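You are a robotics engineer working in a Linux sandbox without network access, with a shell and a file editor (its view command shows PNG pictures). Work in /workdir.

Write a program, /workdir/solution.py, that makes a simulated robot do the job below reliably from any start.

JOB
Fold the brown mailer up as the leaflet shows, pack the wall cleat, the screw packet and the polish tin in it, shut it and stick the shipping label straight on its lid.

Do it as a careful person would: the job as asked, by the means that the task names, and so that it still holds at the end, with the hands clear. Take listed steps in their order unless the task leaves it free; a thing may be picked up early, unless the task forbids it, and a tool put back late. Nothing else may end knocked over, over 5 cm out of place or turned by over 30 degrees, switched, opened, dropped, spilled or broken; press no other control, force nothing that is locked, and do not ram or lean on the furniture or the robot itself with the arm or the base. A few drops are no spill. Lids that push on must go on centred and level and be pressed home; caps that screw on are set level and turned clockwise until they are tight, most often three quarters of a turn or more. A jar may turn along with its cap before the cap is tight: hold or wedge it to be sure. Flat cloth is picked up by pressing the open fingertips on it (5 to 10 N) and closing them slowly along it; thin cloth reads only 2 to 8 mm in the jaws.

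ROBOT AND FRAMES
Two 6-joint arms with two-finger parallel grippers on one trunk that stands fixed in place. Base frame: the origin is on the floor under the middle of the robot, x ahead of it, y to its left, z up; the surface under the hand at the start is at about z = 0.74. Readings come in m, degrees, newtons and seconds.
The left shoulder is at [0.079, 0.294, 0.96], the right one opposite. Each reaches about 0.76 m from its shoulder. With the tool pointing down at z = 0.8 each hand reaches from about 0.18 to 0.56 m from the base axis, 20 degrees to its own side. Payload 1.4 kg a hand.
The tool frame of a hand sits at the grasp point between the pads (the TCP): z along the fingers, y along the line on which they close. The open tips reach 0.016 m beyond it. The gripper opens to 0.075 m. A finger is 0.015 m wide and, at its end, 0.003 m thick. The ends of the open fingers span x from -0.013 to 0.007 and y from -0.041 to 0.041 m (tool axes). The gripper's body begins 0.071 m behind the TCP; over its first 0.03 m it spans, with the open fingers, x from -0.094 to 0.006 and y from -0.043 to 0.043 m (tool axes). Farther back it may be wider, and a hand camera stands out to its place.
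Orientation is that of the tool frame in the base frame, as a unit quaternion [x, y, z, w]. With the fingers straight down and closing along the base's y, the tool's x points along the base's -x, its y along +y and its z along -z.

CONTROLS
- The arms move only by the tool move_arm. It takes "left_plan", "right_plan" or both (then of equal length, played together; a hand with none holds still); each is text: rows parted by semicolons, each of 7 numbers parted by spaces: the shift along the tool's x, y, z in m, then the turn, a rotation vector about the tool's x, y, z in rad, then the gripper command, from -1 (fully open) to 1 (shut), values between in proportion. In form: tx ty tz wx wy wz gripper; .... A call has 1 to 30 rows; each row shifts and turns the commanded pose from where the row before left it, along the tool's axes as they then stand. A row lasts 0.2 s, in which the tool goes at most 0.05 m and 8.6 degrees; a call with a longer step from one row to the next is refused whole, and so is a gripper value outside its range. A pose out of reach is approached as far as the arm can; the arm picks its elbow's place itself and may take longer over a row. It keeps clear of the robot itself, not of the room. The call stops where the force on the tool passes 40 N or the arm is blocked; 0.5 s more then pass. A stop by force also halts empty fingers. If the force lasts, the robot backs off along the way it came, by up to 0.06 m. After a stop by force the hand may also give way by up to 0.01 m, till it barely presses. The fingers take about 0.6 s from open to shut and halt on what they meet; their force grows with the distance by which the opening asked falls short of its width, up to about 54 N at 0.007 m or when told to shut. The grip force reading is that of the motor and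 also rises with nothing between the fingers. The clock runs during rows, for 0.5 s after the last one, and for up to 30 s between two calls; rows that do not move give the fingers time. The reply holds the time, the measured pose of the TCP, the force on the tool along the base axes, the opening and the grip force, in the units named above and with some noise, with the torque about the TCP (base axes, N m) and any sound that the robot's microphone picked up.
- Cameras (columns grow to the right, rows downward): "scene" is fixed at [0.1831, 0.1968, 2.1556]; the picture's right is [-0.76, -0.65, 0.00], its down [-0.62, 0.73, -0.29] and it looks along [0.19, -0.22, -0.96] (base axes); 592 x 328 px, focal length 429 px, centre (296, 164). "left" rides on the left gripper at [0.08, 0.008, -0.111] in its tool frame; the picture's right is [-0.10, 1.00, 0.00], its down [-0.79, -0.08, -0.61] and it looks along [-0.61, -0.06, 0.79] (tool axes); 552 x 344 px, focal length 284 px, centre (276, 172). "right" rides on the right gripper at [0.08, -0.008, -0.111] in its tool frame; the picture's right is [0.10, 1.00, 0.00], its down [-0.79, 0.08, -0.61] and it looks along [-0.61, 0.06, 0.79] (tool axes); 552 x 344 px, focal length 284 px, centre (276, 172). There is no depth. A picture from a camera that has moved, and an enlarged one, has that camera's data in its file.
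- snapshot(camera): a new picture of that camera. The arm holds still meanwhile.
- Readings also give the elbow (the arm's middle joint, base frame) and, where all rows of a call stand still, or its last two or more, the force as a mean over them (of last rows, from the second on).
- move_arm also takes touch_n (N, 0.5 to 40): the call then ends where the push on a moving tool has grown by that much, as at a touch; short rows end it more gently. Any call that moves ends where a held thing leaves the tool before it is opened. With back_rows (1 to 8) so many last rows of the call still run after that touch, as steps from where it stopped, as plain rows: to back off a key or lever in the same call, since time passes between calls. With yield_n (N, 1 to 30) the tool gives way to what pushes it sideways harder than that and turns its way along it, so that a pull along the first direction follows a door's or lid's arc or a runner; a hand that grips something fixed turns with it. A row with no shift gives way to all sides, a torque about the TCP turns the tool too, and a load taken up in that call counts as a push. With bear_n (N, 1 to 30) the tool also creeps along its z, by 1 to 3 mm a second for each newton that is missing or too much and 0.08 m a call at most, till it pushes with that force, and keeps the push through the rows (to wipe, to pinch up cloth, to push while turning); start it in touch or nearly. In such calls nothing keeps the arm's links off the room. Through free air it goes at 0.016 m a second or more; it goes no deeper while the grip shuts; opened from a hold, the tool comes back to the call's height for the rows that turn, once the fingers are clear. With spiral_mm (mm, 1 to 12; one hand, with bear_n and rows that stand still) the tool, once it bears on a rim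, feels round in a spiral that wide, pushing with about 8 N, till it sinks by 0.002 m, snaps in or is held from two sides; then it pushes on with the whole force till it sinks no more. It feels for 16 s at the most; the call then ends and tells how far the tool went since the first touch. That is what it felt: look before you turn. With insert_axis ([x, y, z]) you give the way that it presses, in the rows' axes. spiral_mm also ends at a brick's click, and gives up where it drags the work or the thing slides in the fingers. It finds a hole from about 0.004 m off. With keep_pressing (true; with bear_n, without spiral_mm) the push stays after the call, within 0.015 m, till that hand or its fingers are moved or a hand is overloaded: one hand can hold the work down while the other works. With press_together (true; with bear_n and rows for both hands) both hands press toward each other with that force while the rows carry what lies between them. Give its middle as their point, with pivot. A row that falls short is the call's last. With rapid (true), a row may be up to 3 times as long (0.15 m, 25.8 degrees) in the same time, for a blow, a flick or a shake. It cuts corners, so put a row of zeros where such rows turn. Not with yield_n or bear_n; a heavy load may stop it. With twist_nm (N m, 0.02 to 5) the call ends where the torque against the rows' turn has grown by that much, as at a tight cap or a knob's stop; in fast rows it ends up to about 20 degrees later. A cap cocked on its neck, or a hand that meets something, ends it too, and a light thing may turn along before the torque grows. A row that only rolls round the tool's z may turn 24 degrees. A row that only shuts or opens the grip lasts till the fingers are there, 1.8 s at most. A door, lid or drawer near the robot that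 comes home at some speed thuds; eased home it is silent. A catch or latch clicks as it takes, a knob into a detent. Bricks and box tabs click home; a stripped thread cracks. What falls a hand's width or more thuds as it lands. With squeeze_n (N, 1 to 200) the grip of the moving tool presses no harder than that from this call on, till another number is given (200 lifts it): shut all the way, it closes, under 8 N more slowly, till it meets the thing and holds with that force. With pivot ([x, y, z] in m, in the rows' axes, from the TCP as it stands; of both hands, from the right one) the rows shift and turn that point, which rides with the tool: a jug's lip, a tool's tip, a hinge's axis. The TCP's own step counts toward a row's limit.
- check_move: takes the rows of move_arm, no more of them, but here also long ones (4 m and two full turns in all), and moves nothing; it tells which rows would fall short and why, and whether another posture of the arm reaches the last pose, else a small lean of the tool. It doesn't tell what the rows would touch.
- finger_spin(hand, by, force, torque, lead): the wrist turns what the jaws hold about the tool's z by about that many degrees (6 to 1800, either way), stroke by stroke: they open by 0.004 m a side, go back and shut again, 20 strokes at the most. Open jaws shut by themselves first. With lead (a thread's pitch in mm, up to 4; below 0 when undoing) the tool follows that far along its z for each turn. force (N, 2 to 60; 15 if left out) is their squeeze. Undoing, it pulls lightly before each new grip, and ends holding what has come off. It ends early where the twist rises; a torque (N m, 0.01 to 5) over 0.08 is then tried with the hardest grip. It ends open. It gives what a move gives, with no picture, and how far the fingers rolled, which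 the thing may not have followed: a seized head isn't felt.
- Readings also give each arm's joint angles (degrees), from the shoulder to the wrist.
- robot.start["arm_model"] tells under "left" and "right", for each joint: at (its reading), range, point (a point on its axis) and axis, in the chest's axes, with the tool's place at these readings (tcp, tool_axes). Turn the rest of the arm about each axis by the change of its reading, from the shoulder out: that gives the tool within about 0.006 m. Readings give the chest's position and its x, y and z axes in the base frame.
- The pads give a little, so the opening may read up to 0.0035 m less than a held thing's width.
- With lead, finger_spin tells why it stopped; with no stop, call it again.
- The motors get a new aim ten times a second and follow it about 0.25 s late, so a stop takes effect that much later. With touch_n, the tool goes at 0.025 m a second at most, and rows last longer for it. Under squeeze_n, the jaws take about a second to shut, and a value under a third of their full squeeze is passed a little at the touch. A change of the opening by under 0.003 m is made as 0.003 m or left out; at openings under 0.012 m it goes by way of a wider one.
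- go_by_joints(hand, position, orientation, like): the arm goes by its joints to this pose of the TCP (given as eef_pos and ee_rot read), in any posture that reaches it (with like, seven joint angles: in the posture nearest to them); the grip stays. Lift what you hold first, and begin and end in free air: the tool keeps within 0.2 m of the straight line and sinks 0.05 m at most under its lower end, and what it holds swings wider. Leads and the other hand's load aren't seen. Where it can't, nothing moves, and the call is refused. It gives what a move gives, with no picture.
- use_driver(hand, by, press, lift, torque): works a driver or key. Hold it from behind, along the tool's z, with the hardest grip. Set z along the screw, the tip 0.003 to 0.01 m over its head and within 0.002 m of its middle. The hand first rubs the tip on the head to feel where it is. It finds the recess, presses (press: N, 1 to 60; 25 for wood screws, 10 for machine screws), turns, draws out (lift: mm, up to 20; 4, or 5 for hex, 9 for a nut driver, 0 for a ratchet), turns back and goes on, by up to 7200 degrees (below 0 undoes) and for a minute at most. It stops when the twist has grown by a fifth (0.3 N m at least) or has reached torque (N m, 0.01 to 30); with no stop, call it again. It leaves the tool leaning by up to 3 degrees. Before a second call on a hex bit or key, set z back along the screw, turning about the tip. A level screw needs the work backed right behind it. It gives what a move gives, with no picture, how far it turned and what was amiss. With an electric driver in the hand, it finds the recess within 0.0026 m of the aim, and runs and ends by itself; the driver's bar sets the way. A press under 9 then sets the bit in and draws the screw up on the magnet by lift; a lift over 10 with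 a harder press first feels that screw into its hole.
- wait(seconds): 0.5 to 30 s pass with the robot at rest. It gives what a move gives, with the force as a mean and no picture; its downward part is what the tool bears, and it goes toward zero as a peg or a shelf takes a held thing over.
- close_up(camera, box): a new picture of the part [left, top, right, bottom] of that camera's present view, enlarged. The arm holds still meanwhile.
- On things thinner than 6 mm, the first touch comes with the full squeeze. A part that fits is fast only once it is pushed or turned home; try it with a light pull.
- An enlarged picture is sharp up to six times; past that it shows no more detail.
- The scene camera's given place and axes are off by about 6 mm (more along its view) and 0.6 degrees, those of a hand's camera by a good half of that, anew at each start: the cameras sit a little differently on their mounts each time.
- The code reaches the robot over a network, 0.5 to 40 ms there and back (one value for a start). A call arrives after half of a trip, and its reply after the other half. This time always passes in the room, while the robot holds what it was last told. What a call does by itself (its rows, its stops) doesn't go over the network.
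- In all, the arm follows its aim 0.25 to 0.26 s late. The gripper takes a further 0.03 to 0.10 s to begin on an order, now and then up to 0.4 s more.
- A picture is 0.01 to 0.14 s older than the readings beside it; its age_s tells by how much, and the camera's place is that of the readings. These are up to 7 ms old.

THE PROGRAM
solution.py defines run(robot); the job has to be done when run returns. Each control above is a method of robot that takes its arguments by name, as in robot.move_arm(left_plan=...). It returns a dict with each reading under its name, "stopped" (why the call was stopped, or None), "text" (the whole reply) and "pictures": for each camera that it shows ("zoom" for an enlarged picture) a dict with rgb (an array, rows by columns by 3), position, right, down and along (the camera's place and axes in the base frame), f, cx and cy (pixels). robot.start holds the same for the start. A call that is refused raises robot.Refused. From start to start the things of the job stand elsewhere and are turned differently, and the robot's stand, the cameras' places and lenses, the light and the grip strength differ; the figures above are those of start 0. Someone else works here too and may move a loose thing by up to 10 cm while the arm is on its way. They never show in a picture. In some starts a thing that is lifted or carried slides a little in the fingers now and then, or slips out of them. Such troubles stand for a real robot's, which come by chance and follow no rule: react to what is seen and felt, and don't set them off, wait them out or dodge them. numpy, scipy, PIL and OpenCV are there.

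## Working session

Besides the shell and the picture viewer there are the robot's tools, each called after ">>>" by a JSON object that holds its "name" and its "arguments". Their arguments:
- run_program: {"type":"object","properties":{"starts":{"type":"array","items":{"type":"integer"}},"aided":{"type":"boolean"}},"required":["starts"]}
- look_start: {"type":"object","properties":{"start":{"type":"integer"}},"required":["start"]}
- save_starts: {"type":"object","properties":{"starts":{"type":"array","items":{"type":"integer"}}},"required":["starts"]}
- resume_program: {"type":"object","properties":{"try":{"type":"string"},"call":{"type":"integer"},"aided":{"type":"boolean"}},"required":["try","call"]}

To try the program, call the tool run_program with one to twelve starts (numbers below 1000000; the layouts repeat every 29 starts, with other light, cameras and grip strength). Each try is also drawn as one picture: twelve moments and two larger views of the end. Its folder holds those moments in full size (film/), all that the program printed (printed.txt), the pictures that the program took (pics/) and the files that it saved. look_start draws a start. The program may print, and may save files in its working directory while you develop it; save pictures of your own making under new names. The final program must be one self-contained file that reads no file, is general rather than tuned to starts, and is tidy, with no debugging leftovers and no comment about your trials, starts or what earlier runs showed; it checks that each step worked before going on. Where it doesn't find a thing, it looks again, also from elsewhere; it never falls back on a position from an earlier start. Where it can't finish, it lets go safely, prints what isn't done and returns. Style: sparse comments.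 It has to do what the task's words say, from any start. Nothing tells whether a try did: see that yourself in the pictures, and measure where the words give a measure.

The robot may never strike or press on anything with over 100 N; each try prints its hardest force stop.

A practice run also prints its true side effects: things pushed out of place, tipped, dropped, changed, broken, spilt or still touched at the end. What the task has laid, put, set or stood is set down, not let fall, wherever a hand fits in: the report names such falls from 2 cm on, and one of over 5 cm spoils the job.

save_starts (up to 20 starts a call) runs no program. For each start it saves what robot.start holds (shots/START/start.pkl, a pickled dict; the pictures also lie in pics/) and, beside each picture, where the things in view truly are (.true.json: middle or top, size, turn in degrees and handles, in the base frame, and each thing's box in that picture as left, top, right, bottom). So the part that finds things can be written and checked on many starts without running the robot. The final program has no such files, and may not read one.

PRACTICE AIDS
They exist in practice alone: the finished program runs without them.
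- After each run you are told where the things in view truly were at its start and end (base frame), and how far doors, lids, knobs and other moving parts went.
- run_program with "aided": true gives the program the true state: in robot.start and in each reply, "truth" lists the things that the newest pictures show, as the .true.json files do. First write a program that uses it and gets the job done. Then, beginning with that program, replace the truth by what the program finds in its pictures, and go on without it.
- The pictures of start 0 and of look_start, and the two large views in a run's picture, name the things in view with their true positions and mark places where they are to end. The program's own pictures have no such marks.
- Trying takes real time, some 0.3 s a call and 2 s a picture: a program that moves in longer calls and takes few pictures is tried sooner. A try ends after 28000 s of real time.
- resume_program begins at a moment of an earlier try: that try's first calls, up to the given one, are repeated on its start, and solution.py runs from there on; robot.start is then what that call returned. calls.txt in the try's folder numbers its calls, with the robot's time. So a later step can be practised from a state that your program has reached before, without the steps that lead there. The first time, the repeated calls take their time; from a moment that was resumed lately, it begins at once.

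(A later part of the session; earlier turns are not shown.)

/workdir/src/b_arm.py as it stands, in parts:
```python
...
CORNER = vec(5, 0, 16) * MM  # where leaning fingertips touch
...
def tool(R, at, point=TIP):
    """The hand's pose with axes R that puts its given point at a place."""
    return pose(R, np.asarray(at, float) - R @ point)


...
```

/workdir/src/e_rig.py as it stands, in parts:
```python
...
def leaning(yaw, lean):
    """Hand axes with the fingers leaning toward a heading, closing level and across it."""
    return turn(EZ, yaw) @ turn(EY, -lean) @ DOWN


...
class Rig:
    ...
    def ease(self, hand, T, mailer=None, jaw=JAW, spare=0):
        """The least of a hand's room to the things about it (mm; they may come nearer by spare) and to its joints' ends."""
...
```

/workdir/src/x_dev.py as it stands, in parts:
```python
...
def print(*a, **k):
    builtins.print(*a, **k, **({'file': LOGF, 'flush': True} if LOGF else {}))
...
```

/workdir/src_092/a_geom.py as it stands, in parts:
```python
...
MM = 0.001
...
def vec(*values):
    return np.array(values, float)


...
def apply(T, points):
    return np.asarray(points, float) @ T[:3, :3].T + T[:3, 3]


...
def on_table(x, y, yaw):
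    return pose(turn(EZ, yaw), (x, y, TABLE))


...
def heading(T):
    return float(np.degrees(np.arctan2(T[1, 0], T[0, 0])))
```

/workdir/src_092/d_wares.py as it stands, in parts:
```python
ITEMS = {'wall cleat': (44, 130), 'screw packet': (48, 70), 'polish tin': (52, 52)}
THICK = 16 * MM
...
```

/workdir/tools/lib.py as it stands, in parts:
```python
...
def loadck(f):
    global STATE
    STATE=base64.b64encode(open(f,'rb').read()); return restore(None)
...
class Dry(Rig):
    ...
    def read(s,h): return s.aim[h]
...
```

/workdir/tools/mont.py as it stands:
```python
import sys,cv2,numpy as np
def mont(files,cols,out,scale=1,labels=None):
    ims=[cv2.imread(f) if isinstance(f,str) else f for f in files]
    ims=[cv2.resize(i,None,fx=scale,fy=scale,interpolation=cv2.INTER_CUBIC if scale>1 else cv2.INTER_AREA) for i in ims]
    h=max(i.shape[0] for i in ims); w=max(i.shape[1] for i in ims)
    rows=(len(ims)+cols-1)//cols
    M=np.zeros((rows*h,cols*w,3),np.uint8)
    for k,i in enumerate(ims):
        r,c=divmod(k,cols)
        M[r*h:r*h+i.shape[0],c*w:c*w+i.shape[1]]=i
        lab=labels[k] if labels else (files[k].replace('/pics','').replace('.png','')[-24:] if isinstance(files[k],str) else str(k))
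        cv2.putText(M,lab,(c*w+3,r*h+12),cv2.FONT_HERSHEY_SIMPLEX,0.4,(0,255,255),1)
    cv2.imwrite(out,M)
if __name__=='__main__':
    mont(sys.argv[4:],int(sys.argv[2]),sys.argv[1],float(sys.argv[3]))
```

```bash
cd /workdir; cat src/f_plan.py; cat src/b_arm.py; diff src_092/h_pack.py src/h_pack.py
```

```text
# ---------------------------------------------------------------- laying out the work

PIVOT = vec(0, 60, 0) * MM  # the flat blank turns about this point in the least room
CARRY_LEANS = (0, 10, 20, 30)
LEANS = {'wall cleat': (8, 16, 24), 'screw packet': (0, 8, 16, 24), 'polish tin': (12, 18)}


class Ground:
    """A map of how far each place on the table is from some outlines."""

    STEP, LOW = 3 * MM, vec(0, -0.8)

    def __init__(self, outlines):
        free = np.ones((500, 340), np.uint8)
        for outline in outlines:
            cv2.fillPoly(free, [np.round((outline[:, :2] - self.LOW) / self.STEP).astype(np.int32)], 0)
        self.map = (cv2.distanceTransform(free, cv2.DIST_L2, 5) - cv2.distanceTransform(1 - free, cv2.DIST_L2, 5)) * self.STEP

    def room(self, points):
        """The least distance of a set of points, or of each of several sets."""
        cells = (points[..., :2] - self.LOW) / self.STEP
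        return map_coordinates(self.map, [cells[..., 1], cells[..., 0]], order=1, mode='nearest').min(-1, initial=1)


def footprint(name, place):
    corners = apply(place, item_outline(name))
    return np.concatenate([np.linspace(a, b, 1 + int(norm(b - a) / 0.012), endpoint=False)
                           for a, b in zip(corners, np.roll(corners, -1, 0))])


def others(bench, name):
    return [footprint(other, place) for other, place in bench.items.items() if other != name]


def lying(mailer):
    return [corners for corners in mailer.corners().values() if corners[:, 2].min() < TABLE + THICK]


class Stations:
    """Where the mailer lies for each stage of the job."""

    def __init__(self, bench):
        feeder = apply(bench.label, flat(np.vstack([FEEDER, rectangle(LABEL)])))[:, 1].max()
        x = max(0.378, bench.front + 0.05)
        y = min(max(0, feeder + 0.275), bench.left - 0.355)
        self.flat = on_table(min(0.352, bench.back - 0.345), y, -90)
        self.folding = on_table(x + 0.003, y, -92)
        self.first_wall = on_table(x - 0.001, y, -91)
        self.last_wall = on_table(x, max(y + 0.06, feeder + 0.375), -90)
        self.packing = on_table(x - 0.005, max(y - 0.04, feeder + 0.2, -0.11), -70)
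        self.shutting = on_table(0.378, min(max(0, feeder + 0.28), bench.left - 0.26), -90)
        self.left_wing = on_table(0.378, min(self.shutting[1, 3], bench.left - 0.32), -90)


def blank_route(bench, start, goal):
    """Places along which the flat blank gets to its goal with the most room."""
    a, b = apply(start, PIVOT), apply(goal, PIVOT)
    shortest = wrap(heading(goal) - heading(start))
    best = (-np.inf, None)
    for angle, x, y, early in itertools.product({shortest, shortest - 360 * np.sign(shortest)}, (0, 0.03, 0.06),
                                                (0, -0.02, 0.02), (0, 0.5, 1)):
        if abs(angle) > 250:
            continue
        via = b + vec(x, y, 0)
        first = np.sign(angle) * min(abs(angle), 50) * early
        stages = [(a, 0), (via, first), (via, angle), (b, angle)]
        route = [start]
        for (p, u), (q, v) in zip(stages, stages[1:]):
            count = int(np.ceil(max(norm(q - p) / 0.02, abs(v - u) / 6)))
            route += [tool(turn(EZ, u + t * (v - u)) @ start[:3, :3], p + t * (q - p), PIVOT)
                      for t in np.linspace(0, 1, count + 1)[1:]]
        rims = [apply(place, RIM[::3]) for place in route[1:] or route]
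        room = min(min(bench.clearance(rim, 0), rim[:, 0].min() - 0.11, bench.left + 0.01 - rim[:, 1].max()) for rim in rims)
        score = 10 * min(room, 0.02) - 0.5 * np.vstack(rims)[:, 1].max() - 0.001 * len(route)
        if score > best[0]:
            best = (score, route)
    return best[1]


def grasp_room(rig, name, T, mailer, ground, play=0.02):
    """How much room the left hand has to come down round an item (mm)."""
    jaw = ITEMS[name][0] * MM + play
    points = rig.arm['left'].spheres(T, jaw)[0]
    crowd = 20 + (ground.room(points[points[:, 2] < TABLE + THICK + 4 * MM]) - 4 * MM) / MM
    return min(rig.ease('left', T, mailer, jaw), rig.ease('left', shifted(T, EZ * 0.07), mailer), 4 * crowd - 60)


def best_grasp(rig, name, place, mailer, leans):
    """The roomiest pose in which the left hand takes an item, with its lean; or None."""
    ground = Ground(others(rig.bench, name) + lying(mailer))
    yaws = range(-105, 106, 15) if name == 'polish tin' else (heading(place) + 90, heading(place) - 90)
    options = [(tool(leaning(yaw, lean), place[:3, 3]), lean) for yaw in yaws for lean in leans]
    rooms = [min(grasp_room(rig, name, T, mailer, ground), 60) - 0.2 * lean for T, lean in options]
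    return options[int(np.argmax(rooms))] if max(rooms) > 12 else None


def drag_path(rig, name, place, mailer):
    """The shortest way along which an item can slide to where the hand can take it: shifts, or None."""
    bench, step, half = rig.bench, 0.01, 30
    shifts = grid((-half * step,) * 2, ((half + 0.5) * step,) * 2, step, 0)
    feet = footprint(name, place) + shifts[:, :, None]
    room = np.min([Ground(others(bench, name) + lying(mailer)).room(feet), bench.left - feet[..., 1].max(-1),
                   feet[..., 0].min(-1) - bench.front], 0)
    least = min(room[half, half] - 2 * MM, 0.01)
    queue, seen = [(0, [(half, half)])], set()
    while queue:
        cost, cells = heapq.heappop(queue)
        here = cells[-1]
        if here in seen:
            continue
        seen.add(here)
        shift = shifts[here]
        if norm(shift) > 0.03 and room[here] > 0.015 and here[0] % 2 == here[1] % 2 == 0 and all(
                best_grasp(rig, name, shifted(place, shift - unit(shift) * lag), mailer, CARRY_LEANS) for lag in (-0.005, 0.01)):
            return [shifts[cell] for cell in cells[:0:-2]][::-1]
        for move in itertools.product((-1, 0, 1), repeat=2):
            cell = (here[0] + move[0], here[1] + move[1])
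            if cell not in seen and 0 <= min(cell) and max(cell) <= 2 * half and room[cell] > least:
                heapq.heappush(queue, (cost + norm(move) * (1 + 200 * max(0.025 - room[cell], 0)), cells + [cell]))
    return None


class Staging:
    """Chooses how to get the items out of the blank's way, to places from where they can be packed."""

    def __init__(self, rig, mailer, box, route=(), stations=()):
        self.rig, self.mailer, self.box = rig, mailer, box
        self.swept, self.work = (Ground([corners for place in places for corners in lying(Mailer(place))])
                                 for places in (route, stations))

    def room(self, foot):
        return min(self.swept.room(foot) - 0.012, self.work.room(foot) - 0.026)

    def suits(self, name, place):
        return self.room(footprint(name, place)) > 0 and best_grasp(self.rig, name, place, self.box, LEANS[name])

    def spot(self, name, lean, before=np.inf):
        """The foremost free place along the table's left edge, or None."""
        bench = self.rig.bench
        ground, spots = Ground(others(bench, name) + lying(self.mailer)), []
        for x, y, yaw in itertools.product(np.arange(bench.front + 0.03, min(before, 0.62), 0.01),
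                                           bench.left - np.arange(0.033, 0.3, 0.01), (0, -30, 30, -60)):
            place = on_table(x, y, yaw + 90)
            foot = footprint(name, place)
            room = min(self.room(foot) - 0.005, ground.room(foot) - 0.014, bench.left - 0.005 - foot[:, 1].max(),
                       foot[:, 0].min() - bench.front - 0.003)
            if room > 0:
                spots.append((x - 0.5 * y + abs(yaw) / 1500 - 2 * min(room, 0.008), yaw, place))
        for _, yaw, place in sorted(spots, key=lambda spot: spot[0]):
            if (grasp_room(self.rig, name, tool(leaning(yaw, lean), place[:3, 3]), self.mailer, ground) > 20
                    and self.suits(name, place)):
                return place
        return None

    def next_move(self):
        """An item with its grasp and the place to carry it to, or with no grasp and the shifts to drag it by."""
        rig, items = self.rig, self.rig.bench.items
        names = sorted(items, key=lambda name: items[name][0, 3])
        amiss = [name for name in names if not self.suits(name, items[name])]
        grasps = {name: best_grasp(rig, name, items[name], self.mailer, CARRY_LEANS) for name in names}
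        for name in sorted(names, key=lambda name: (name not in amiss, bool(grasps[name]))) * bool(amiss):
            if grasps[name]:
                goal = self.spot(name, grasps[name][1], np.inf if name in amiss else items[name][0, 3] - 0.025)
            else:
                goal = drag_path(rig, name, items[name], self.mailer)
            if goal is not None:
                return name, grasps[name], goal
        return None

# ---------------------------------------------------------------- arms

TIP = vec(0, 0, 16) * MM
CORNER = vec(5, 0, 16) * MM  # where leaning fingertips touch
JAW = 0.075
MOVING = [0, 1, 3, 4, 5, 6]


FINGER = np.array([(x, y, z) for z in np.linspace(16, -55, 9) for y in (0, 2.5 + (16 - z) / 4)
                   for x in np.linspace(np.interp(-z, (-16, 35, 55), (-6, -58, -94)), 6, 4)]) * MM
PALM = np.array([(x, y, z) for x in np.linspace(-94, 6, 5) for y in np.linspace(-45, 45, 4) for z in (-64, -95)]
                + [(x, y, z) for x in (35, 65, 95) for y in (-21, 21) for z in (-96, -126)]) * MM


def tool(R, at, point=TIP):
    """The hand's pose with axes R that puts its given point at a place."""
    return pose(R, np.asarray(at, float) - R @ point)


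class Arm:
    """Closed-form kinematics of one arm, with the offsets of its joint readings."""

    def __init__(self, hand, start):
        model = start['arm_model'][hand]
        points = np.array(model['point'])[MOVING] + start['chest position']
        self.hand, self.side = hand, SIDE[hand]
        self.limits = np.radians(np.array(model['range'])[MOVING])
        self.base = vec(points[0, 0], points[0, 1], points[1, 2])
        self.offset = np.zeros(6)
        self.shift = np.zeros(3)
        self.mount = np.eye(4)

    SHOULDER, UPPER, FORE, WRIST = 0.02, 0.264, vec(0.245, 0.06), 0.074
    HAND = vec(0.044, 0, 0.1663)
    STIFFNESS = vec(200, 250, 200, 16, 16, 9)
    HOME = np.radians((0, 20, 88, 72, 90, 0))

    def chain(self, q):
        """Tool pose and the places of shoulder, elbow, wrist pitch and wrist yaw."""
        R1 = rot(EZ * (-self.side * q[0]))
        shoulder = self.base + R1[:, 0] * self.SHOULDER
        elbow = shoulder + R1 @ vec(np.sin(q[1]), 0, np.cos(q[1])) * self.UPPER
        R3 = R1 @ rot(EY * (q[1] + q[2] - np.pi / 2))
        pitch = elbow + R3 @ vec(self.FORE[0], 0, self.FORE[1])
        R4 = R3 @ rot(EY * q[3])
        wrist = pitch + R4[:, 0] * self.WRIST
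        R = R4 @ rot(EZ * (self.side * (q[4] - np.pi / 2))) @ rot(EX * (-self.side * q[5])) @ np.c_[-EZ, EY, EX]
        return pose(R, wrist + R @ self.HAND), (shoulder, elbow, pitch, wrist), R4

    def forward(self, q):
        return self.chain(q)[0]

    def inverse(self, T):
        """Joint angles for a pose, and how far inside their ranges they are (degrees)."""
        R = T[:3, :3]
        w = T[:3, 3] - R @ self.HAND - self.base
        yaw = np.arctan2(w[1], w[0])
        R = rot(-EZ * yaw) @ R
        pitch = np.pi / 2 + np.arctan2(-R[0, 2], -R[2, 2])
        swing = np.arcsin(np.clip(R[1, 2], -1, 1))
        rest = rot(-EZ * swing) @ rot(-EY * pitch) @ R
        roll = np.arctan2(rest[2, 1], rest[1, 1])
        x = np.hypot(w[0], w[1]) - self.SHOULDER - self.WRIST * np.cos(pitch)
        z = w[2] + self.WRIST * np.sin(pitch)
        fore, reach = norm(self.FORE), np.hypot(x, z)
        c = (reach ** 2 - self.UPPER ** 2 - fore ** 2) / (2 * self.UPPER * fore)
        bend = np.arccos(np.clip(c, -1, 1))
        q1 = np.arctan2(x, z) - np.arctan2(fore * np.sin(bend), self.UPPER + fore * np.cos(bend))
        q2 = bend + np.arctan2(self.FORE[1], self.FORE[0])
        q = vec(-self.side * yaw, q1, q2, pitch - q1 - q2 + np.pi / 2,
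                np.pi / 2 + self.side * swing, -self.side * roll)
        room = np.minimum(q - self.offset - self.limits[:, 0], self.limits[:, 1] - q + self.offset).min()
        return q, float(np.degrees(min(room, 0.6 * (bend - 0.15) - max(c - 1, 0))))

    def adjust(self, offset, shift, mount):
        """Takes over a calibration; in the home posture the wrist's offsets turn the hand without shifting it."""
        bent = self.forward(self.HOME + offset * (0, 0, 0, 1, 1, 1))
        self.offset, self.shift, self.mount = offset.copy(), shift + (self.forward(self.HOME) - bent)[:3, 3], nudge(mount)

    def to_true(self, T):
        return shifted(self.forward(self.inverse(T)[0] + self.offset), self.shift)

    def to_read(self, T):
        return self.forward(self.inverse(shifted(T, -self.shift))[0] - self.offset)

    def room(self, T):
        return self.inverse(T)[1]

    def eased(self, T):
        """The pose leaned outward about the fingertips, where that keeps the wrist off its stop and the elbow bent."""
        tip = apply(T, TIP)
        for lean in range(20):
            leaned = about(tip, unit(np.cross(tip - self.base, EZ)), lean) @ T
            q = self.inverse(leaned)[0] - self.offset
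            if q[3] < self.limits[3, 1] - np.radians(4) and q[2] > np.radians(32):
                return leaned
        return T

    def pushing(self, T, force, point=TIP):
        """The pose to ask of the soft joints so that the hand, standing at T, pushes with a force."""
        q = self.inverse(T)[0]
        here = apply(self.forward(q), point)
        torque = [(apply(self.forward(q + d), point) - here) @ force / 1e-5 for d in np.eye(6) * 1e-5]
        return self.forward(q + torque / self.STIFFNESS)

    def spheres(self, T, jaw):
        """Centres and radii that stand for the hand, the wrist and the forearm."""
        _, (_, elbow, pitch, wrist), R = self.chain(self.inverse(T)[0])
        hand = np.vstack([(FINGER + EY * jaw / 2) * (1, s, 1) for s in (-1, 1)] + [PALM])
        links = np.vstack([np.linspace(elbow, pitch, 7), np.linspace(pitch, wrist + T[:3, 2] * 0.05, 5),
                           wrist + R[:, 2] * 0.04, wrist + R[:, 2] * 0.075])
        return np.vstack([apply(T, hand), links]), np.r_[np.zeros(len(hand)), np.full(len(links), 0.035)]
25c25
< def shove(rig, paths, mailer=None, force=4):
---
> def shove(rig, paths, mailer=None):
27,31c27
<     def dragging(hand, A, B):
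<         way = unit(B[:3, 3] - A[:3, 3] - EZ * 0.2 * MM)
<         return shifted(rig.arm[hand].pushing(shifted(B, way * 5 * MM), force * (0.9 * way - EZ), CORNER), EZ * extra[hand][2])
< 
<     extra = {}
---
>     strokes = {}
34,38c30,37
<         extra[hand] = settle(rig, hand, shifted(path[0], EZ * 0.008), 0)
<     bear_down(rig, {hand: path[0] for hand, path in paths.items()}, extra, force)
<     dbg_note('shove', len(paths['left']), *[((apply(rig.where(h), TIP) - apply(p[0], TIP)) * 1000, rig.force(h), round(np.degrees(np.arccos(-p[0][2, 2]))), extra[h] * 1000) for h, p in paths.items()])
<     rig.move({hand: [dragging(hand, A, B) for A, B in zip(path, path[1:])] for hand, path in paths.items()}, step=0.011, rest=1)
<     dbg_note('  end', *[((apply(rig.where(h), TIP) - apply(p[-1], TIP)) * 1000, rig.force(h)) for h, p in paths.items()])
---
>         extra = settle(rig, hand, shifted(path[0], EZ * 0.008), 0)
>         leads = [unit(B[:3, 3] - A[:3, 3] - EZ * 0.2 * MM) * 9 * MM for A, B in zip(path, path[1:])]
>         strokes[hand] = [shifted(path[0], extra)] * 5 + [shifted(T, extra * EZ + lead) for T, lead in zip(path[1:], leads)]
>     rig.move({hand: stroke[:1] for hand, stroke in strokes.items()}, step=0.006, rest=1)
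>     dbg_note('shove', len(paths['left']), *[((apply(rig.where(h), TIP) - apply(p[0], TIP)) * 1000, rig.force(h), round(np.degrees(np.arccos(-p[0][2, 2])))) for h, p in paths.items()])
>     rig.halted |= set(paths)
>     rig.move(strokes, step=0.01, rest=1, bear_n=3)
>     dbg_note('  end', *[((apply(rig.where(h), TIP) - apply(p[-1], TIP)) * 1000, rig.force(h)) for h, p in paths.items()], [l for l in rig.reply['text'].split('\n') if not l.startswith(('left_', 'right_', 'time', 'chest'))][:2])
64,69c63,71
<     """Slides the blank by the ear of its raised back wall."""
<     side = Side(rig, mailer, 'left')
<     pinch_ear(side, mailer.angles['back'], (30, 38))
<     slide(rig, mailer, place, 'left')
<     let_go(side)
<     side.go(parked('left'))
---
>     """Slides the blank by both ears of its raised back wall."""
>     sides = [Side(rig, mailer, hand) for hand in HANDS]
>     for side in sides:
>         far = norm((side.at(100, 60, 0) - rig.arm[side.hand].base)[:2])
>         pinch_ear(side, mailer.angles['back'], (22, 38), np.interp(far, (0.41, 0.51), (0, 32)))
>     slide(rig, mailer, place, *HANDS)
>     for side in sides:
>         let_go(side)
>     rig.move({hand: [parked(hand)] for hand in HANDS})
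```

```bash
cd /workdir; diff src_092/e_rig.py src/e_rig.py; diff src_092/f_plan.py src/f_plan.py; diff src_092/b_arm.py src/b_arm.py; cat tools/lib.py tools/reach.py; cat src/x_dev.py; ls runs/093_start330
```

```text
75c75,76
<                 tracks[hand] += [(self.arm[hand].to_read(blend(last[hand], target, (i + 1) / count)), self.grip[hand])
---
>                 arm = self.arm[hand]
>                 tracks[hand] += [(arm.to_read(arm.eased(blend(last[hand], target, (i + 1) / count))), self.grip[hand])
219c220,221
<                 rig.go(hand, shifted(T, way), step=0.012)
---
>                 T = shifted(T, way)
>                 rig.go(hand, T, shifted(T, EZ * max(TABLE + 0.13 - T[2, 3], 0)), step=0.012)
49c49,50
<         self.folding = on_table(x, y, -90)
---
>         self.folding = on_table(x + 0.003, y, -92)
>         self.first_wall = on_table(x - 0.001, y, -91)
89a90,99
>     def eased(self, T):
>         """The pose leaned outward about the fingertips, where that keeps the wrist off its stop and the elbow bent."""
>         tip = apply(T, TIP)
>         for lean in range(20):
>             leaned = about(tip, unit(np.cross(tip - self.base, EZ)), lean) @ T
>             q = self.inverse(leaned)[0] - self.offset
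>             if q[3] < self.limits[3, 1] - np.radians(4) and q[2] > np.radians(32):
>                 return leaned
>         return T
> 
import glob,pickle,json,sys,os
sys.path.insert(0,'/workdir/tools')
for _f in sorted(glob.glob('/workdir/src/[a-w]_*.py'))+['/workdir/src/x_dev.py']:
    exec(compile(open(_f).read(),_f,'exec'))
from mont import mont
def shot(n): return pickle.load(open('/workdir/shots/%d/start.pkl'%n,'rb'))
def truth(n): return {t['name']:t for t in json.load(open(sorted(glob.glob('/workdir/shots/%d/pics/*scene*.true.json'%n))[0]))['things']}
def loadck(f):
    global STATE
    STATE=base64.b64encode(open(f,'rb').read()); return restore(None)
def loadpic(f):
    j=json.load(open(f.replace('.png','.json'))); j['rgb']=cv2.imread(f)[...,::-1].copy(); return j

# ---- offline collision model
def _seg(a,b,n): return np.linspace(np.array(a,float),np.array(b,float),n)
def _finger():
    P=[]
    for z in list(np.arange(16,-20,-4.0))+list(np.arange(-20,-65,-7.0)):
        xm=np.interp(-z,[-16,-8,0,12,24,35,42,49,54,64],[-6,-12,-22,-34,-46,-58,-68,-82,-94,-94]); t=np.interp(-z,[-16,55],[2.5,20])
        for x in np.linspace(xm,6,max(2,int((6-xm)/10)+1)):
            P+= [(x,0,z),(x,t,z)]
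    return np.array(P)
FING=_finger()
BODY=np.array([(x,y,z) for x in np.linspace(-94,6,8) for y in np.linspace(-45,45,7) for z in (-64,-80,-95)]
  +[(-44+30*cosd(a),30*sind(a),z) for a in range(0,360,30) for z in (-105,-125,-145)]
  +[(80+a,b,-111+c) for a in (-15,15) for b in (-21,0,21) for c in (-15,15)]+[(x,y,-111) for x in range(-10,80,12) for y in (-6,6)],float)
def hand_pts(T,w,fingers=True):
    F=[FING*(1,s,1)+(0,s*w*500,0) for s in (-1,1)]
    if fingers=='only': return apply(T,np.vstack(F)*MM)
    if not fingers: F=[f[f[:,2]<-20] for f in F]
    return apply(T,np.vstack(F+[BODY])*MM)
def arm_balls(arm,T):
    q,_=arm.inverse(arm.to_read(T)); _,(s,e,p,w),R4=arm.chain(q)
    C=np.vstack([_seg(e,p,7),_seg(p,w,3),w+R4[:,2]*0.04,w+R4[:,2]*0.075,w-R4[:,2]*0.02]); return C,np.r_[[0.035]*7,[0.038]*3,0.033,0.033,0.03]
def poly_dist(o,p):
    a,b=o,np.roll(o,-1,0); d=b-a
    t=np.clip(((p[:,None]-a)*d).sum(-1)/(d*d).sum(-1),0,1)
    return np.linalg.norm(p[:,None]-a-t[...,None]*d,axis=-1).min(1)*~inside(o,p)
def panel_gaps(m,P,r=0,names=None):
    fr=m.frames(); out={}
    for n in names or NAMES:
        q=apply(inv(fr[n]),P); out[n]=float((np.hypot(poly_dist(PANELS[n][3],q[:,:2]),q[:,2]-CARD/2)-CARD/2-r).min())*1000
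    return out
def body_gap(P,r=0): return float((np.maximum(P[:,0]-0.162,P[:,2]-0.862)-r).min())*1000
def report(arm,T,w,m=None,skip=(),fingers=True):
    H=hand_pts(T,w,fingers); C,r=arm_balls(arm,T)
    o=dict(room=arm.room(arm.to_read(T)),table=min((hand_pts(T,w,False)[:,2]-TABLE).min(),(C[:,2]-r-TABLE).min())*1000,body=min(body_gap(H),body_gap(C[5:],r[5:])))
    if m is not None:
        names=[n for n in NAMES if n not in skip]
        g=panel_gaps(m,H,names=names or ["floor"]); g2=panel_gaps(m,C,r,names=names or ["floor"]); g={k:min(g[k],g2[k]) for k in g}
        k=min(g,key=g.get); o[k]=g[k]
    return o
def fmt(o): return ' '.join('%s=%.0f'%kv for kv in o.items())
def arms_gap(arms,Ts,ws):
    S=[]
    for h in HANDS:
        H=hand_pts(Ts[h],ws[h]); C,r=arm_balls(arms[h],Ts[h]); S.append((np.vstack([H,C]),np.r_[np.zeros(len(H)),r]))
    from scipy.spatial.distance import cdist
    return float((cdist(S[0][0],S[1][0])-S[0][1][:,None]-S[1][1]).min())*1000
def draw(m,hands,eye,at,arms=None,f=700,size=(460,360),label=''):
    """hands: list of (hand,T,w); eye, at in mailer mm"""
    eye,at=m.at(*eye),m.at(*at); z=unit(at-eye); x=unit(np.cross(z,EZ if abs(z[2])<0.99 else m.way(0,1))); C=inv(pose(np.c_[x,np.cross(z,x),z],eye))
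    im=np.full((size[1],size[0],3),(90,120,80),np.uint8); zb=np.full(im.shape[:2],0.0)
    U,V=np.meshgrid((np.arange(size[0])-size[0]/2)/f,(np.arange(size[1])-size[1]/2)/f)
    def face(P,col):
        q=apply(C,P); n=np.cross(q[1]-q[0],q[2]-q[0])
        for k in range(3,len(q)):
            if norm(n)<1e-9: n=np.cross(q[1]-q[0],q[k]-q[0])
        if norm(n)<1e-12 or q[:,2].min()<0.02: return
        n=unit(n); px=np.round((q[:,:2]/q[:,2:]*f+np.array(size)/2)*16).astype(np.int32)
        mk=np.zeros(im.shape[:2],np.uint8); cv2.fillPoly(mk,[px],1,shift=4); cv2.polylines(mk,[px],True,2,shift=4)
        iz=(n[0]*U+n[1]*V+n[2])/(n@q[0]+1e-12); iz=np.clip(iz,1/q[:,2].max(),1/q[:,2].min()); ok=(mk>0)&(iz>zb-1e-4); zb[ok]=iz[ok]
        im[ok]=np.array(col)*(0.6+0.4*abs(n@unit((0.3,-0.5,-0.8)))); im[ok&(mk==2)]=np.array(col)*0.45
    def prism(T,A,B,col):
        A,B=apply(T,np.array(A,float)),apply(T,np.array(B,float)); face(A,col); face(B,col)
        for i in range(len(A)): face(np.array([A[i-1],A[i],B[i]]),col); face(np.array([A[i-1],B[i],B[i-1]]),col)
    def box(T,lo,hi,col): prism(T,*[[vec(x,y,z)*MM for x,y in ((lo[0],lo[1]),(hi[0],lo[1]),(hi[0],hi[1]),(lo[0],hi[1]))] for z in (lo[2],hi[2])],col)
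    for n,T in m.frames().items():
        o=PANELS[n][3]
        for zz,col in ((0,(110,150,200)),(CARD,(130,190,235))): face(apply(T,np.c_[o,np.full(len(o),zz)]),col)
    for h,T,w in hands:
        col=(200,120,120) if h=='left' else (120,120,210)
        ol=[(6,16),(-6,16),(-22,0),(-58,-35),(-94,-54),(-94,-64),(6,-64)]
        for s in (-1,1): prism(T,[vec(x,s*w*500,z)*MM for x,z in ol],[vec(x,s*(w*500+2.5+(16-z)*17.5/71),z)*MM for x,z in ol],col)
        box(T,(-94,-45,-95),(6,45,-64),col); box(T,(-70,-26,-190),(-18,26,-95),col); box(T,(66,-14,-125),(94,14,-97),(60,60,60)); box(T,(-18,-4,-115),(66,4,-107),(60,60,60))
    cv2.putText(im,label,(3,size[1]-5),cv2.FONT_HERSHEY_SIMPLEX,0.4,(255,255,255),1)
    return im
ARMS={h:Arm(h,shot(16)) for h in HANDS}

class Dry(Rig):
    """offline rig: prints least room and gaps per call"""
    def __init__(s,m=None,skip=(),quiet=False):
        s.arm={h:Arm(h,shot(16)) for h in HANDS}; s.aim={h:parked(h) for h in HANDS}; s.grip=dict.fromkeys(HANDS,-1.0); s.m=m; s.skip=skip; s.n=0; s.worst={}; s.quiet=quiet; s.shots=[]; s.bench=None
    def read(s,h): return s.aim[h]
    def force(s,h): return vec(0,0,getattr(s,"fz",18))
    def width(s,h): return (1-s.grip[h])/2*JAW
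    def play(s,tracks,**o):
        W={}
        for k in range(max(map(len,tracks.values()))):
            ws={h:s.width(h) for h in HANDS}
            for h,t in tracks.items():
                s.aim[h]=t[k][0]; ws[h]=(1-t[k][1])/2*JAW
            r={}
            for h in tracks:
                r.update({h[0]+':'+a:b for a,b in report(s.arm[h],s.aim[h],ws[h],s.m,s.skip,fingers=False).items()})
            r['arms']=arms_gap(s.arm,s.aim,ws)
            for a,b in r.items(): W[a]=min(W.get(a,1e9),b); s.worst[a]=min(s.worst.get(a,1e9),b)
        s.n+=1; s.shots.append([(h,s.aim[h].copy(),s.width(h)) for h in HANDS])
        bad={a:b for a,b in W.items() if b<(8 if 'room' in a else 20)}
        if bad and not s.quiet: print(' ',s.n,fmt(bad))
def dbg(*a,**k): pass
def dbl(*a,**k): pass
Dry.pause=lambda s,t:None
Dry.where=lambda s,h:s.goal(h)
def layout(n):
    s=shot(n); t=truth(n); p=s['pictures']['scene']; b=Bench([View(p,balance(p['rgb']))])
    for k in [n]+[k for k in map(int,os.listdir('/workdir/shots')) if k%29==n%29]:
        l=truth(k).get('shipping label')
        if l: break
    b.label=pose(turn(EZ,l['yaw']),l['centre']); m=t['brown mailer']
    b.items={k:on_table(*t[k]['centre'][:2],t[k]['yaw']+90*(t[k]['size'][0]>t[k]['size'][1])) for k in ITEMS if k in t}
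    return b,Mailer(on_table(*m['centre'][:2],m['yaw'])),b.items
def dbg_note(*a,**k): pass
dbg_travel=dbg_seen=dbg_item=dbg_label=dbg_note
def overlay(v,m,col=(0,255,255)):
    im=np.ascontiguousarray(v.rgb.clip(0,255).astype(np.uint8)[...,::-1])
    for c in m.corners().values(): cv2.polylines(im,[np.round(v.project(c)*16).astype(np.int32)],True,col,1,cv2.LINE_AA,4)
    return im
def pics(run,kind='zoom'): return sorted(glob.glob(f'/workdir/runs/{run}/pics/*_{kind}.png'))
def sview(rig,f):
    v=View(loadpic(f),rig.gain['scene']); v.T=rig.scene.T; return v
exec(open('/workdir/tools/lib.py').read())
expect_layers=lambda *a:None
class Quick(Dry):
    def play(s,tracks,**o):
        s.n+=1
        for k in range(max(map(len,tracks.values()))):
            for h,t in tracks.items():
                s.aim[h]=t[k][0]; r=s.arm[h].room(t[k][0])
                if r<s.worst.get(h,(99,))[0]:
                    q=np.degrees(s.arm[h].inverse(t[k][0])[0]); lim=np.degrees(s.arm[h].limits); d=np.r_[q-lim[:,0],lim[:,1]-q]; j=int(d.argmin())
                    s.worst[h]=(r,s.n,('-+'[j//6]+str(j%6)) if abs(d[j]-r)<0.01 else 'far')
        s.clicks+=1
D=Quick(); D.clicks=0
def dry(f):
    D.aim={h:parked(h) for h in HANDS}; D.grip=dict.fromkeys(HANDS,-1.0); D.worst={}; D.n=0; f(D)
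    return ' '.join('%s%3.0f@%-2d%-3s'%(h[0],*D.worst[h]) for h in HANDS if h in D.worst)
EARS={'left back ear':90,'right back ear':90}
UP=EARS|{'back':45,'front':85}
LIDDED=FORMED|{'left wing':93,'right wing':93}
F=Dry(quiet=True); F.clicks=0
_p=Dry.play
def _play2(s,tracks,**o):
    before=dict(s.worst); _p(s,tracks,**o); s.clicks=getattr(s,'clicks',0)+1
    for k,v in s.worst.items():
        if v!=before.get(k): s.at[k]=s.n
Dry.play=_play2
def full(f,m=None,skip=(),lim=26):
    F.aim={h:parked(h) for h in HANDS}; F.grip=dict.fromkeys(HANDS,-1.0); F.worst={}; F.at={}; F.n=0; F.m=m; F.skip=skip; f(F)
    return ' '.join('%s=%.0f@%d'%(k,v,F.at[k]) for k,v in F.worst.items() if v<(12.5 if 'room' in k else lim))
Flap.beyond=lambda s:-3

# ---- dev harness
import pickle, base64, traceback, builtins
np.set_printoptions(precision=1, suppress=True, linewidth=200)
LOGF = None; ROBOT = None
def print(*a, **k):
    builtins.print(*a, **k, **({'file': LOGF, 'flush': True} if LOGF else {}))
class Counter:
    def __init__(s, robot, n=0):
        global ROBOT, LOGF
        s._r = robot; s.n = n; s.start = robot.start; s.Refused = robot.Refused; s.truth = {}; s.views = []; ROBOT = s; LOGF = open('log.txt', 'w')
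    def __getattr__(s, name):
        f = getattr(s._r, name)
        def g(**kw):
            s.n += 1
            r = f(**kw)
            for t in r.get('truth', []) or []:
                s.truth[t['name']] = t; t['call'] = s.n
            for l in r.get('text', '').split('\n'):
                if any(w in l for w in ('click', 'thud', 'heard', 'crack')): print('  [%d] HEARD %s' % (s.n, l))
            if r.get('stopped'): print('  [%d] STOPPED %s' % (s.n, r['stopped']))
            return r
        return g
def plain(v):
    if isinstance(v, (Mailer, Stations, Bench)): return ('OBJ', type(v).__name__, vars(v))
    return v
def unplain(v):
    return mk(globals()[v[1]], v[2]) if isinstance(v, tuple) and len(v) == 3 and isinstance(v[0], str) and v[0] == 'OBJ' else v
def save(name, rig, **more):
    r = rig.robot
    st = dict(aim=rig.aim, grip=rig.grip, reply={k: v for k, v in rig.reply.items() if k not in ('pictures', 'arm_model')}, arm={h: vars(a) for h, a in rig.arm.items()},
              scene={k: v for k, v in vars(rig.scene).items() if k in ('camera', 'f', 'centre', 'given', 'T', 'size')})
    st['extra'] = {k: plain(v) for k, v in vars(rig).items() if k not in ('robot', 'aim', 'grip', 'reply', 'arm', 'scene')}
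    pickle.dump((r.n, st, {k: plain(v) for k, v in more.items()}), open('ck_%s.pkl' % name, 'wb'))
    print('CK', name, r.n, 't', rig.reply['time_s'])
def restore(robot):
    n, st, more = pickle.loads(base64.b64decode(STATE))
    rig = mk(Rig, dict(aim=st['aim'], grip=st['grip'], reply=st['reply'], arm={h: mk(Arm, a) for h, a in st['arm'].items()}, scene=mk(View, st['scene']), **{k: unplain(v) for k, v in st['extra'].items()}))
    rig.robot = Counter(robot, n) if robot else None
    for a in rig.arm.values(): vars(a).setdefault('shift', EZ * vars(a).get('lift', 0))
    for k, v in dict(laden=False, clicks=0, halted=set()).items(): vars(rig).setdefault(k, v)
    if rig.bench: vars(rig.bench).setdefault('sightings', {})
    return rig, {k: unplain(v) for k, v in more.items()}
def mk(c, d):
    o = c.__new__(c); vars(o).update(d); return o
SHORT = lambda n: n.replace('brown mailer ', '').replace('left ', 'L').replace('right ', 'R').replace(' wall', '').replace('wall ', '').replace('lid wing', 'wing').replace(' flap', '').replace('back ear', 'be').replace('front ear', 'fe')
def fresh(k=1): return {n: t for n, t in ROBOT.truth.items() if t['call'] > ROBOT.n - k}
def truth_line(T):
    m = T.get('brown mailer')
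    return '%s %s' % (m and '(%.0f %.0f %.0f %s)' % (m['centre'][0] * 1000, m['centre'][1] * 1000, m['yaw'], m['tilt']), ' '.join('%s=%.0f' % (SHORT(k), t['now']) for k, t in sorted(T.items()) if 'now' in t and abs(t['now']) > 2))
def tipat(rig, m, h, point=TIP):
    return apply(inv(m.place), apply(rig.where(h), point)) * 1000
def short(v):
    if isinstance(v, (float, np.floating)): return '%.2f' % v if abs(v) < 2 else '%.1f' % v
    if isinstance(v, tuple): return ' '.join(map(short, v))
    return str(v)
def dbg_note(*a): print('[%d]' % ROBOT.n, *map(short, a))
def dbg_travel(hand, room):
    if room < 20: dbg_note('tight travel', hand, room)
def dbg_seen(rig, m, share, free):
    dbg_note('seen', m.place[:2, 3] * 1000, heading(m.place), share, *['%s=%.0f' % (SHORT(k), m.angles[k]) for k in free], '|', truth_line(fresh()))
def dbg_item(rig, name, place, fit):
    t = fresh(2).get(name)
    dbg_note(' ', name[-6:], fit, place is not None and (place[:2, 3] * 1000, round(heading(place))), '|', t and (vec(*t['centre']) * 1000, t['yaw']))
CAMS = ()
def dbg_label(rig, tag, frame):
    for c in CAMS: rig.look(c)
    t = fresh(len(CAMS)).get('shipping label')
    dbg_note(tag, apply(inv(frame), apply(rig.where('right'), TIP)) * 1000, rig.force('right'), rig.width('right') * 1000, t and (vec(*t['centre']) * 1000, t['yaw'], t['tilt']))
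SHOW = None
def dbg(tag, side, cam=None):
    rig, h = side.rig, side.hand
    look = CAMS and (SHOW is None or tag.split()[0] in SHOW)
    if look:
        for c in CAMS: rig.look(h if c == 'hand' else c)
    dbg_note(' ', tag, h[0], tipat(rig, side.mailer, h) * (side.s, 1, 1), rig.force(h), 'w%.1f' % (rig.width(h) * 1000), truth_line(fresh(len(CAMS))) if look else '')
def dbl(tag, side, other, extra=None):
    rig = side.rig
    for c in CAMS: rig.look('right' if c == 'hand' else c)
    dbg_note(' ', tag, tipat(rig, side.mailer, 'right'), tipat(rig, side.mailer, 'left'), *[side.mailer.place[:3, :3].T @ extra[h] * 1000 for h in HANDS[::-1] if extra], truth_line(fresh(len(CAMS))) if CAMS else '')
def dev_run(robot, last=99):
    if 'STATE' in globals():
        rig, st = restore(robot); first = st.pop('k'); job = mk(Job, dict(dict(clicks=0, raised=set()), **st, rig=rig))
    else:
        job, first = Job(Counter(robot)), 0
    for k, step in list(enumerate(STEPS))[first:last]:
        try: step(job)
        except Exception as e:
            print(traceback.format_exc()[-900:])
            builtins.print('FAILED', step.__name__, ROBOT.n, repr(e)[:200])
            for c in ('scene', 'left', 'right'): job.rig.look(c)
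            print(truth_line(fresh(3)))
            return
        save(str(k + 1), job.rig, k=k + 1, **{n: v for n, v in vars(job).items() if n != 'rig'})
    builtins.print('DONE', ROBOT.n)
LOG=[]
_play=Rig.play
def _logged(self,tracks,**o):
    try: _play(self,tracks,**o)
    finally:
        LOG.append((self.robot.n,{h:self.aim[h].copy() for h in HANDS},{k:v for k,v in self.reply.items() if k not in('pictures','arm_model','truth')},o))
        pickle.dump(LOG,open('log.pkl','wb'))
Rig.play=_logged
calls.txt
ck_1.pkl
film
film.png
log.pkl
log.txt
pics
printed.txt
solution.py
```

```bash
cd /workdir; cat src/d_xlabel.py | head -70; cat src/d_wares.py
```

```text
LABEL = vec(92, 100) * MM
FEEDER = vec((-60, -31), (60, -31), (60, 91), (-60, 91)) * MM
FEEDER_TOP = TABLE + 0.075


def rectangle(size):
    return vec((-1, -1), (1, -1), (1, 1), (-1, 1)) * size / 2


def unprinted(view, at):
    """The picture's brightness with fine print at this place wiped out."""
    width = 2 * int(4 * MM * view.f / norm(at - view.T[:3, 3])) + 3
    return cv2.morphologyEx(view.light, cv2.MORPH_CLOSE, np.ones((width, width), np.uint8))


def find_label(view, bench):
    """Best match for a white, printed label on a dark feeder on the mat: its pose, with y into the feeder."""
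    step, half = 3 * MM, 46
    low = vec(bench.front, bench.right) - half * step
    pixels = view.project(grid(low, vec(bench.back, (bench.left + bench.right) / 2) + half * step, step, FEEDER_TOP))
    light = np.log(view.sample(view.light, pixels, 60) + 10).astype(np.float32)
    white = cv2.morphologyEx(light, cv2.MORPH_CLOSE, np.ones((5, 5), np.uint8))
    green = view.sample(view.green, pixels, 0) > 0.06
    grey = ~green & (view.sample(view.warm, pixels, 1) < 0.09)

    def mean(image, shape):
        return cv2.matchTemplate(np.float32(image), shape / shape.sum(), cv2.TM_CCORR)

    best = (-np.inf, None)
    for yaw in range(-134, -45, 4):
        label, body, both, around = (stencil(outlines, yaw, step, half) for outlines in (
            [rectangle(LABEL - 0.006)], [FEEDER * 0.95], [rectangle(LABEL + 0.008)], [FEEDER * 1.25]))
        rest = body * (1 - both)
        match = ((mean(white, label) - mean(white, rest)) * np.minimum(mean(white - light, label) / 0.08, 1)
                 * mean(grey, label) * mean(grey, rest) ** 2 * mean(green, around * (1 - body) * (1 - both)))
        _, score, _, spot = cv2.minMaxLoc(match)
        if score > best[0]:
            best = (score, pose(turn(EZ, yaw), (*(low + (vec(*spot) + half) * step), FEEDER_TOP)))
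    return best[1]


def fit_label(views, start, sd, spans=(8, 4, 2, 1.5)):
    """Fits a flat label's pose to its edges (spans in mm); also the share of the edges that fit."""
    corners = flat(rectangle(LABEL))
    points = np.concatenate([np.linspace(a, b, 22)[1:-1] for a, b in zip(corners, np.roll(corners, -1, 0))])
    out = np.repeat([-EY, EX, EY, -EX], 20, 0)
    images = [unprinted(view, start[:3, 3]) for view in views]
    x = np.zeros(6)
    for span in spans:
        T, found = start @ nudge(x * sd), []
        for view, image in zip(views, images):
            s = np.arange(-span - 1, span + 1.01, 0.25)
            line = view.sample(image, view.project(apply(T, points[:, None] + s[:, None] * MM * out[:, None])))
            drop = np.nan_to_num(line[:, :-8] - line[:, 8:]).clip(0)
            peak = (drop * (drop > 0.7 * drop.max(1)[:, None])) ** 2
            offset = peak @ s[4:-4] / (peak.sum(1) + 1e-9)
            ok = drop.max(1) > 0.1 * np.nan_to_num(line).max(1) + 1
            found.append((view, view.rays(view.project(apply(T, points + offset[:, None] * MM * out)))[ok], ok))

        def misfit(x):
            back, r = inv(start @ nudge(x * sd)), []
            for view, rays, ok in found:
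                eye, d = apply(back, view.T[:3, 3]), rays @ back[:3, :3].T
                r.append(((eye - d * eye[2] / d[:, 2:] - points[ok]) * out[ok]).sum(1) / MM)
            return np.concatenate(r)

        x = least_squares(lambda x: np.r_[misfit(x) / (0.2 * span), x], x, loss='cauchy').x
    return start @ nudge(x * sd), (np.abs(misfit(x)) < 1.2).sum() / len(points) / len(views)


ITEMS = {'wall cleat': (44, 130), 'screw packet': (48, 70), 'polish tin': (52, 52)}
THICK = 16 * MM


def item_outline(name):
    """Corners of an item's foot; x runs across its narrow side."""
    a, b = vec(*ITEMS[name]) * MM / 2
    if a == b:
        return np.array([(a * cosd(t), a * sind(t), 0) for t in range(0, 360, 15)])
    return vec((a, b, 0), (-a, b, 0), (-a, -b, 0), (a, -b, 0))


def item_mask(view, name):
    warm, yellow = view.warm, view.yellow
    mask = {'wall cleat': (warm > 0.27) & (yellow > 0.3 * warm) & (yellow < 0.85 * warm),
            'screw packet': yellow < -0.18,
            'polish tin': (warm > 0.35) & (yellow < 0.25 * warm)}[name].astype(np.uint8)
    kernel = np.ones((3, 3), np.uint8)
    return cv2.morphologyEx(cv2.morphologyEx(mask, cv2.MORPH_CLOSE, kernel), cv2.MORPH_OPEN, kernel)


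def hull(points):
    return cv2.convexHull(np.float32(points))[:, 0]


def find_item(view, name, bench):
    """The pose of an item that lies flat on the table and how well its shape fits (0 to 1), or None."""
    foot = item_outline(name)
    corners = np.vstack([foot, foot + EZ * THICK])
    area = cv2.contourArea(np.float32(foot[:, :2]))
    best = (None, 0)
    for contour in cv2.findContours(item_mask(view, name), cv2.RETR_EXTERNAL, cv2.CHAIN_APPROX_NONE)[0]:
        pixels = hull(contour[:, 0] + 0.5)
        if len(pixels) < 4 or view.rays(pixels)[:, 2].max() > -0.1:
            continue
        ground = np.float32(view.on_level(pixels, TABLE + THICK / 2)[:, :2])
        if not 0.6 < cv2.contourArea(ground) / area < 2.2:
            continue
        centre, (w, h), yaw = cv2.minAreaRect(ground)
        rim = np.concatenate([np.linspace(a, b, 1 + int(norm(b - a) / 2), endpoint=False)
                              for a, b in zip(pixels, np.roll(pixels, -1, 0))])

        def placed(x):
            return pose(turn(EZ, x[2]), (x[0] * MM, x[1] * MM, TABLE))

        def misfit(x):
            shape = hull(view.project(apply(placed(x), corners)))
            return [cv2.pointPolygonTest(shape, (float(u), float(v)), True) - 0.5 for u, v in rim]

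        x = vec(centre[0] / MM, centre[1] / MM, yaw + 90 * (w > h))
        x += least_squares(lambda d: misfit(x + d - 100), np.full(3, 100.0), diff_step=1e-3, loss='soft_l1').x - 100
        shape = hull(view.project(apply(placed(x), corners)))
        common = cv2.intersectConvexConvex(shape, pixels)[0]
        overlap = common / (cv2.contourArea(shape) + cv2.contourArea(pixels) - common)
        if overlap > best[1] and bench.holds(placed(x)):
            best = (placed(x), overlap)
    return best
```

```bash
cd /workdir; sed -n '/^class Bench/,$p' src/d_*.py | head -70; cat > /tmp/a1.py <<'E'
exec(open('/workdir/tools/lib.py').read())
for run,name,pl,goal in (('093_start330','wall cleat',on_table(.3775,.3516,88),None),('093_start345','polish tin',on_table(.7147,.2428,91),None),('093_start325','screw packet',on_table(.685,.0805,176),None)):
    rig,st=loadck(f'/workdir/runs/{run}/ck_1.pkl')
    b=rig.bench; m=st['mailer']
    print(run,[round(v,3) for v in (b.front,b.back,b.left,b.right)], m.place[:2,3], heading(m.place), np.degrees(rig.arm['left'].offset), rig.arm['left'].base)
    for share in (0,-.3,.3,-.38,.38):
        p=apply(pl,vec(0,share*ITEMS[name][1]*MM,THICK))
        print('  ',share,p*1000,[[round(rig.ease('left',tool(leaning(yaw,lean),p,CORNER),m,0)) for lean in (3,15,27,39,46)] for yaw in (-20,-50,10,-80)])
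E
python3 /tmp/a1.py
```

```text
class Bench:
    """The free part of the table, up to the leaflet's foot, and the label on its feeder."""

    def __init__(self, views):
        step, low = 5 * MM, vec(0.1, -0.95)
        ground = grid(low, (1.15, 0.75), step, TABLE)
        mat, paper = np.zeros(ground.shape[:2], bool), np.ones(ground.shape[:2], bool)
        for view in views:
            pixels = view.project(ground)
            mat |= view.sample(view.green, pixels, 0) > 0.07
            paper &= (view.sample(view.light, pixels, 0) > 1.35 * MAT.mean()) & (view.sample(view.warm, pixels, 1) < 0.08)
        mat = cv2.morphologyEx(np.uint8(mat), cv2.MORPH_OPEN, np.ones((3, 3), np.uint8))
        x, y = ground[..., 0], ground[..., 1]
        mat &= np.abs(y - (y * mat).sum() / (mat.sum() + 1)) < 0.65
        xs, ys = x[0, mat.sum(0) > 15], y[mat.sum(1) > 15, 0]
        if len(xs) < 50 or len(ys) < 50:
            raise Trouble('the table is not to be seen')
        self.front, self.right, self.left = xs[0], ys[0], ys[-1]
        paper &= (x > self.front + 0.35) & (x < xs[-1]) & (y > self.right + 0.02) & (y < self.left - 0.02)
        count, parts, stats, _ = cv2.connectedComponentsWithStats(np.uint8(paper))
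        self.back = x[parts == 1 + stats[1:, cv2.CC_STAT_AREA].argmax()].min() if count > 1 else xs[-1]
        self.label, self.items, self.sightings = None, {}, {}

    def holds(self, place):
        return self.front - 0.02 < place[0, 3] < self.back + 0.2 and self.right < place[1, 3] < self.left + 0.02

    def clearance(self, centres, radii):
        """The least room between spheres and the feeder, the leaflet and what stands on either side of the table."""
        x, y, z = centres.T
        rooms = [self.back + 0.35 * (z - TABLE) - x, y - self.right + 0.025,
                 np.max([self.left + 0.05 - y, self.front - 0.02 - x, z - np.where(x > 0.55, 1.0, 0.89)], 0)]
        if self.label is not None:
            p = apply(inv(self.label), centres)
            rooms.append(np.hypot(distance_to(FEEDER, p[:, :2]), p[:, 2].clip(0)))
        return (np.min(rooms, 0) - radii).min()
093_start330 [np.float64(0.26), np.float64(0.755), np.float64(0.35), np.float64(-0.525)] [ 0.5 -0.1] 62.37613630090608 [ 0.3 -0.1  0.2  3.3  1.6 -1.4] [0.1 0.3 1. ]
   0 [377.5 351.6 756. ] [[-4, -14, -16, -18, -21], [-27, -49, -65, -63, -62], [-12, -9, -5, -1, 2], [-27, -49, -75, -94, -100]]
   -0.3 [416.5 350.2 756. ] [[-3, -12, -19, -24, -26], [-27, -49, -64, -80, -87], [-11, -8, -4, 1, 3], [-27, -49, -75, -92, -100]]
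   0.3 [338.5 353.  756. ] [[-5, -5, -13, -19, -23], [-27, -40, -46, -42, -44], [-14, -10, -6, -2, 1], [-27, -49, -75, -95, -94]]
   -0.38 [426.9 349.9 756. ] [[-2, -12, -19, -24, -26], [-27, -49, -64, -80, -90], [-11, -7, -3, 1, 4], [-27, -49, -75, -92, -100]]
   0.38 [328.1 353.3 756. ] [[-5, -6, -13, -20, -23], [-27, -33, -37, -39, -44], [-14, -11, -7, -2, 0], [-27, -49, -75, -84, -84]]
093_start345 [np.float64(0.26), np.float64(0.765), np.float64(0.44), np.float64(-0.48)] [0.4 0. ] -86.52634591045673 [-0.5 -0.   0.1  1.1 -2.4 -3.4] [0.1 0.3 1. ]
   0 [714.7 242.8 756. ] [[-257, -170, -89, -19, 29], [-242, -177, -118, -65, -38], [-257, -170, -89, -19, 29], [-216, -191, -172, -159, -153]]
   -0.3 [730.3 243.1 756. ] [[-284, -195, -112, -40, 22], [-269, -203, -142, -88, -60], [-284, -195, -112, -40, 23], [-242, -217, -198, -184, -178]]
   0.3 [699.1 242.5 756. ] [[-231, -145, -67, 31, 29], [-216, -153, -95, -43, -17], [-231, -145, -67, 31, 29], [-190, -166, -147, -134, -129]]
   -0.38 [734.5 243.1 756. ] [[-292, -202, -118, -46, 12], [-276, -210, -148, -94, -66], [-292, -201, -118, -45, 13], [-249, -224, -204, -190, -185]]
   0.38 [694.9 242.5 756. ] [[-224, -139, -61, 38, 29], [-209, -146, -89, -38, 7], [-224, -139, -61, 38, 29], [-184, -160, -141, -128, -123]]
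093_start325 [np.float64(0.31), np.float64(0.79), np.float64(0.34), np.float64(-0.58)] [ 0.4 -0. ] -122.72609506075422 [-0.6  0.1  0.  -2.9 -1.6  0.6] [0.1 0.3 1. ]
   0 [685.   80.5 756. ] [[-269, -177, -93, -20, 29], [-260, -181, -109, -45, 5], [-261, -181, -107, -42, 11], [-239, -193, -152, -117, -98]]
   -0.3 [686.5 101.4 756. ] [[-259, -169, -86, 0, 29], [-250, -174, -103, -40, 14], [-253, -172, -98, -33, 29], [-228, -185, -147, -115, -98]]
   0.3 [683.5  59.6 756. ] [[-279, -187, -102, -28, 29], [-272, -191, -116, -50, -17], [-270, -191, -118, -53, -21], [-250, -202, -158, -120, -100]]
   -0.38 [686.9 107.  756. ] [[-257, -167, -84, 5, 29], [-248, -172, -101, -39, 16], [-251, -170, -96, -30, 29], [-226, -183, -146, -114, -98]]
   0.38 [683.1  54.  756. ] [[-282, -190, -105, -31, 29], [-275, -193, -118, -52, -18], [-273, -194, -121, -56, -24], [-253, -204, -160, -121, -101]]
```

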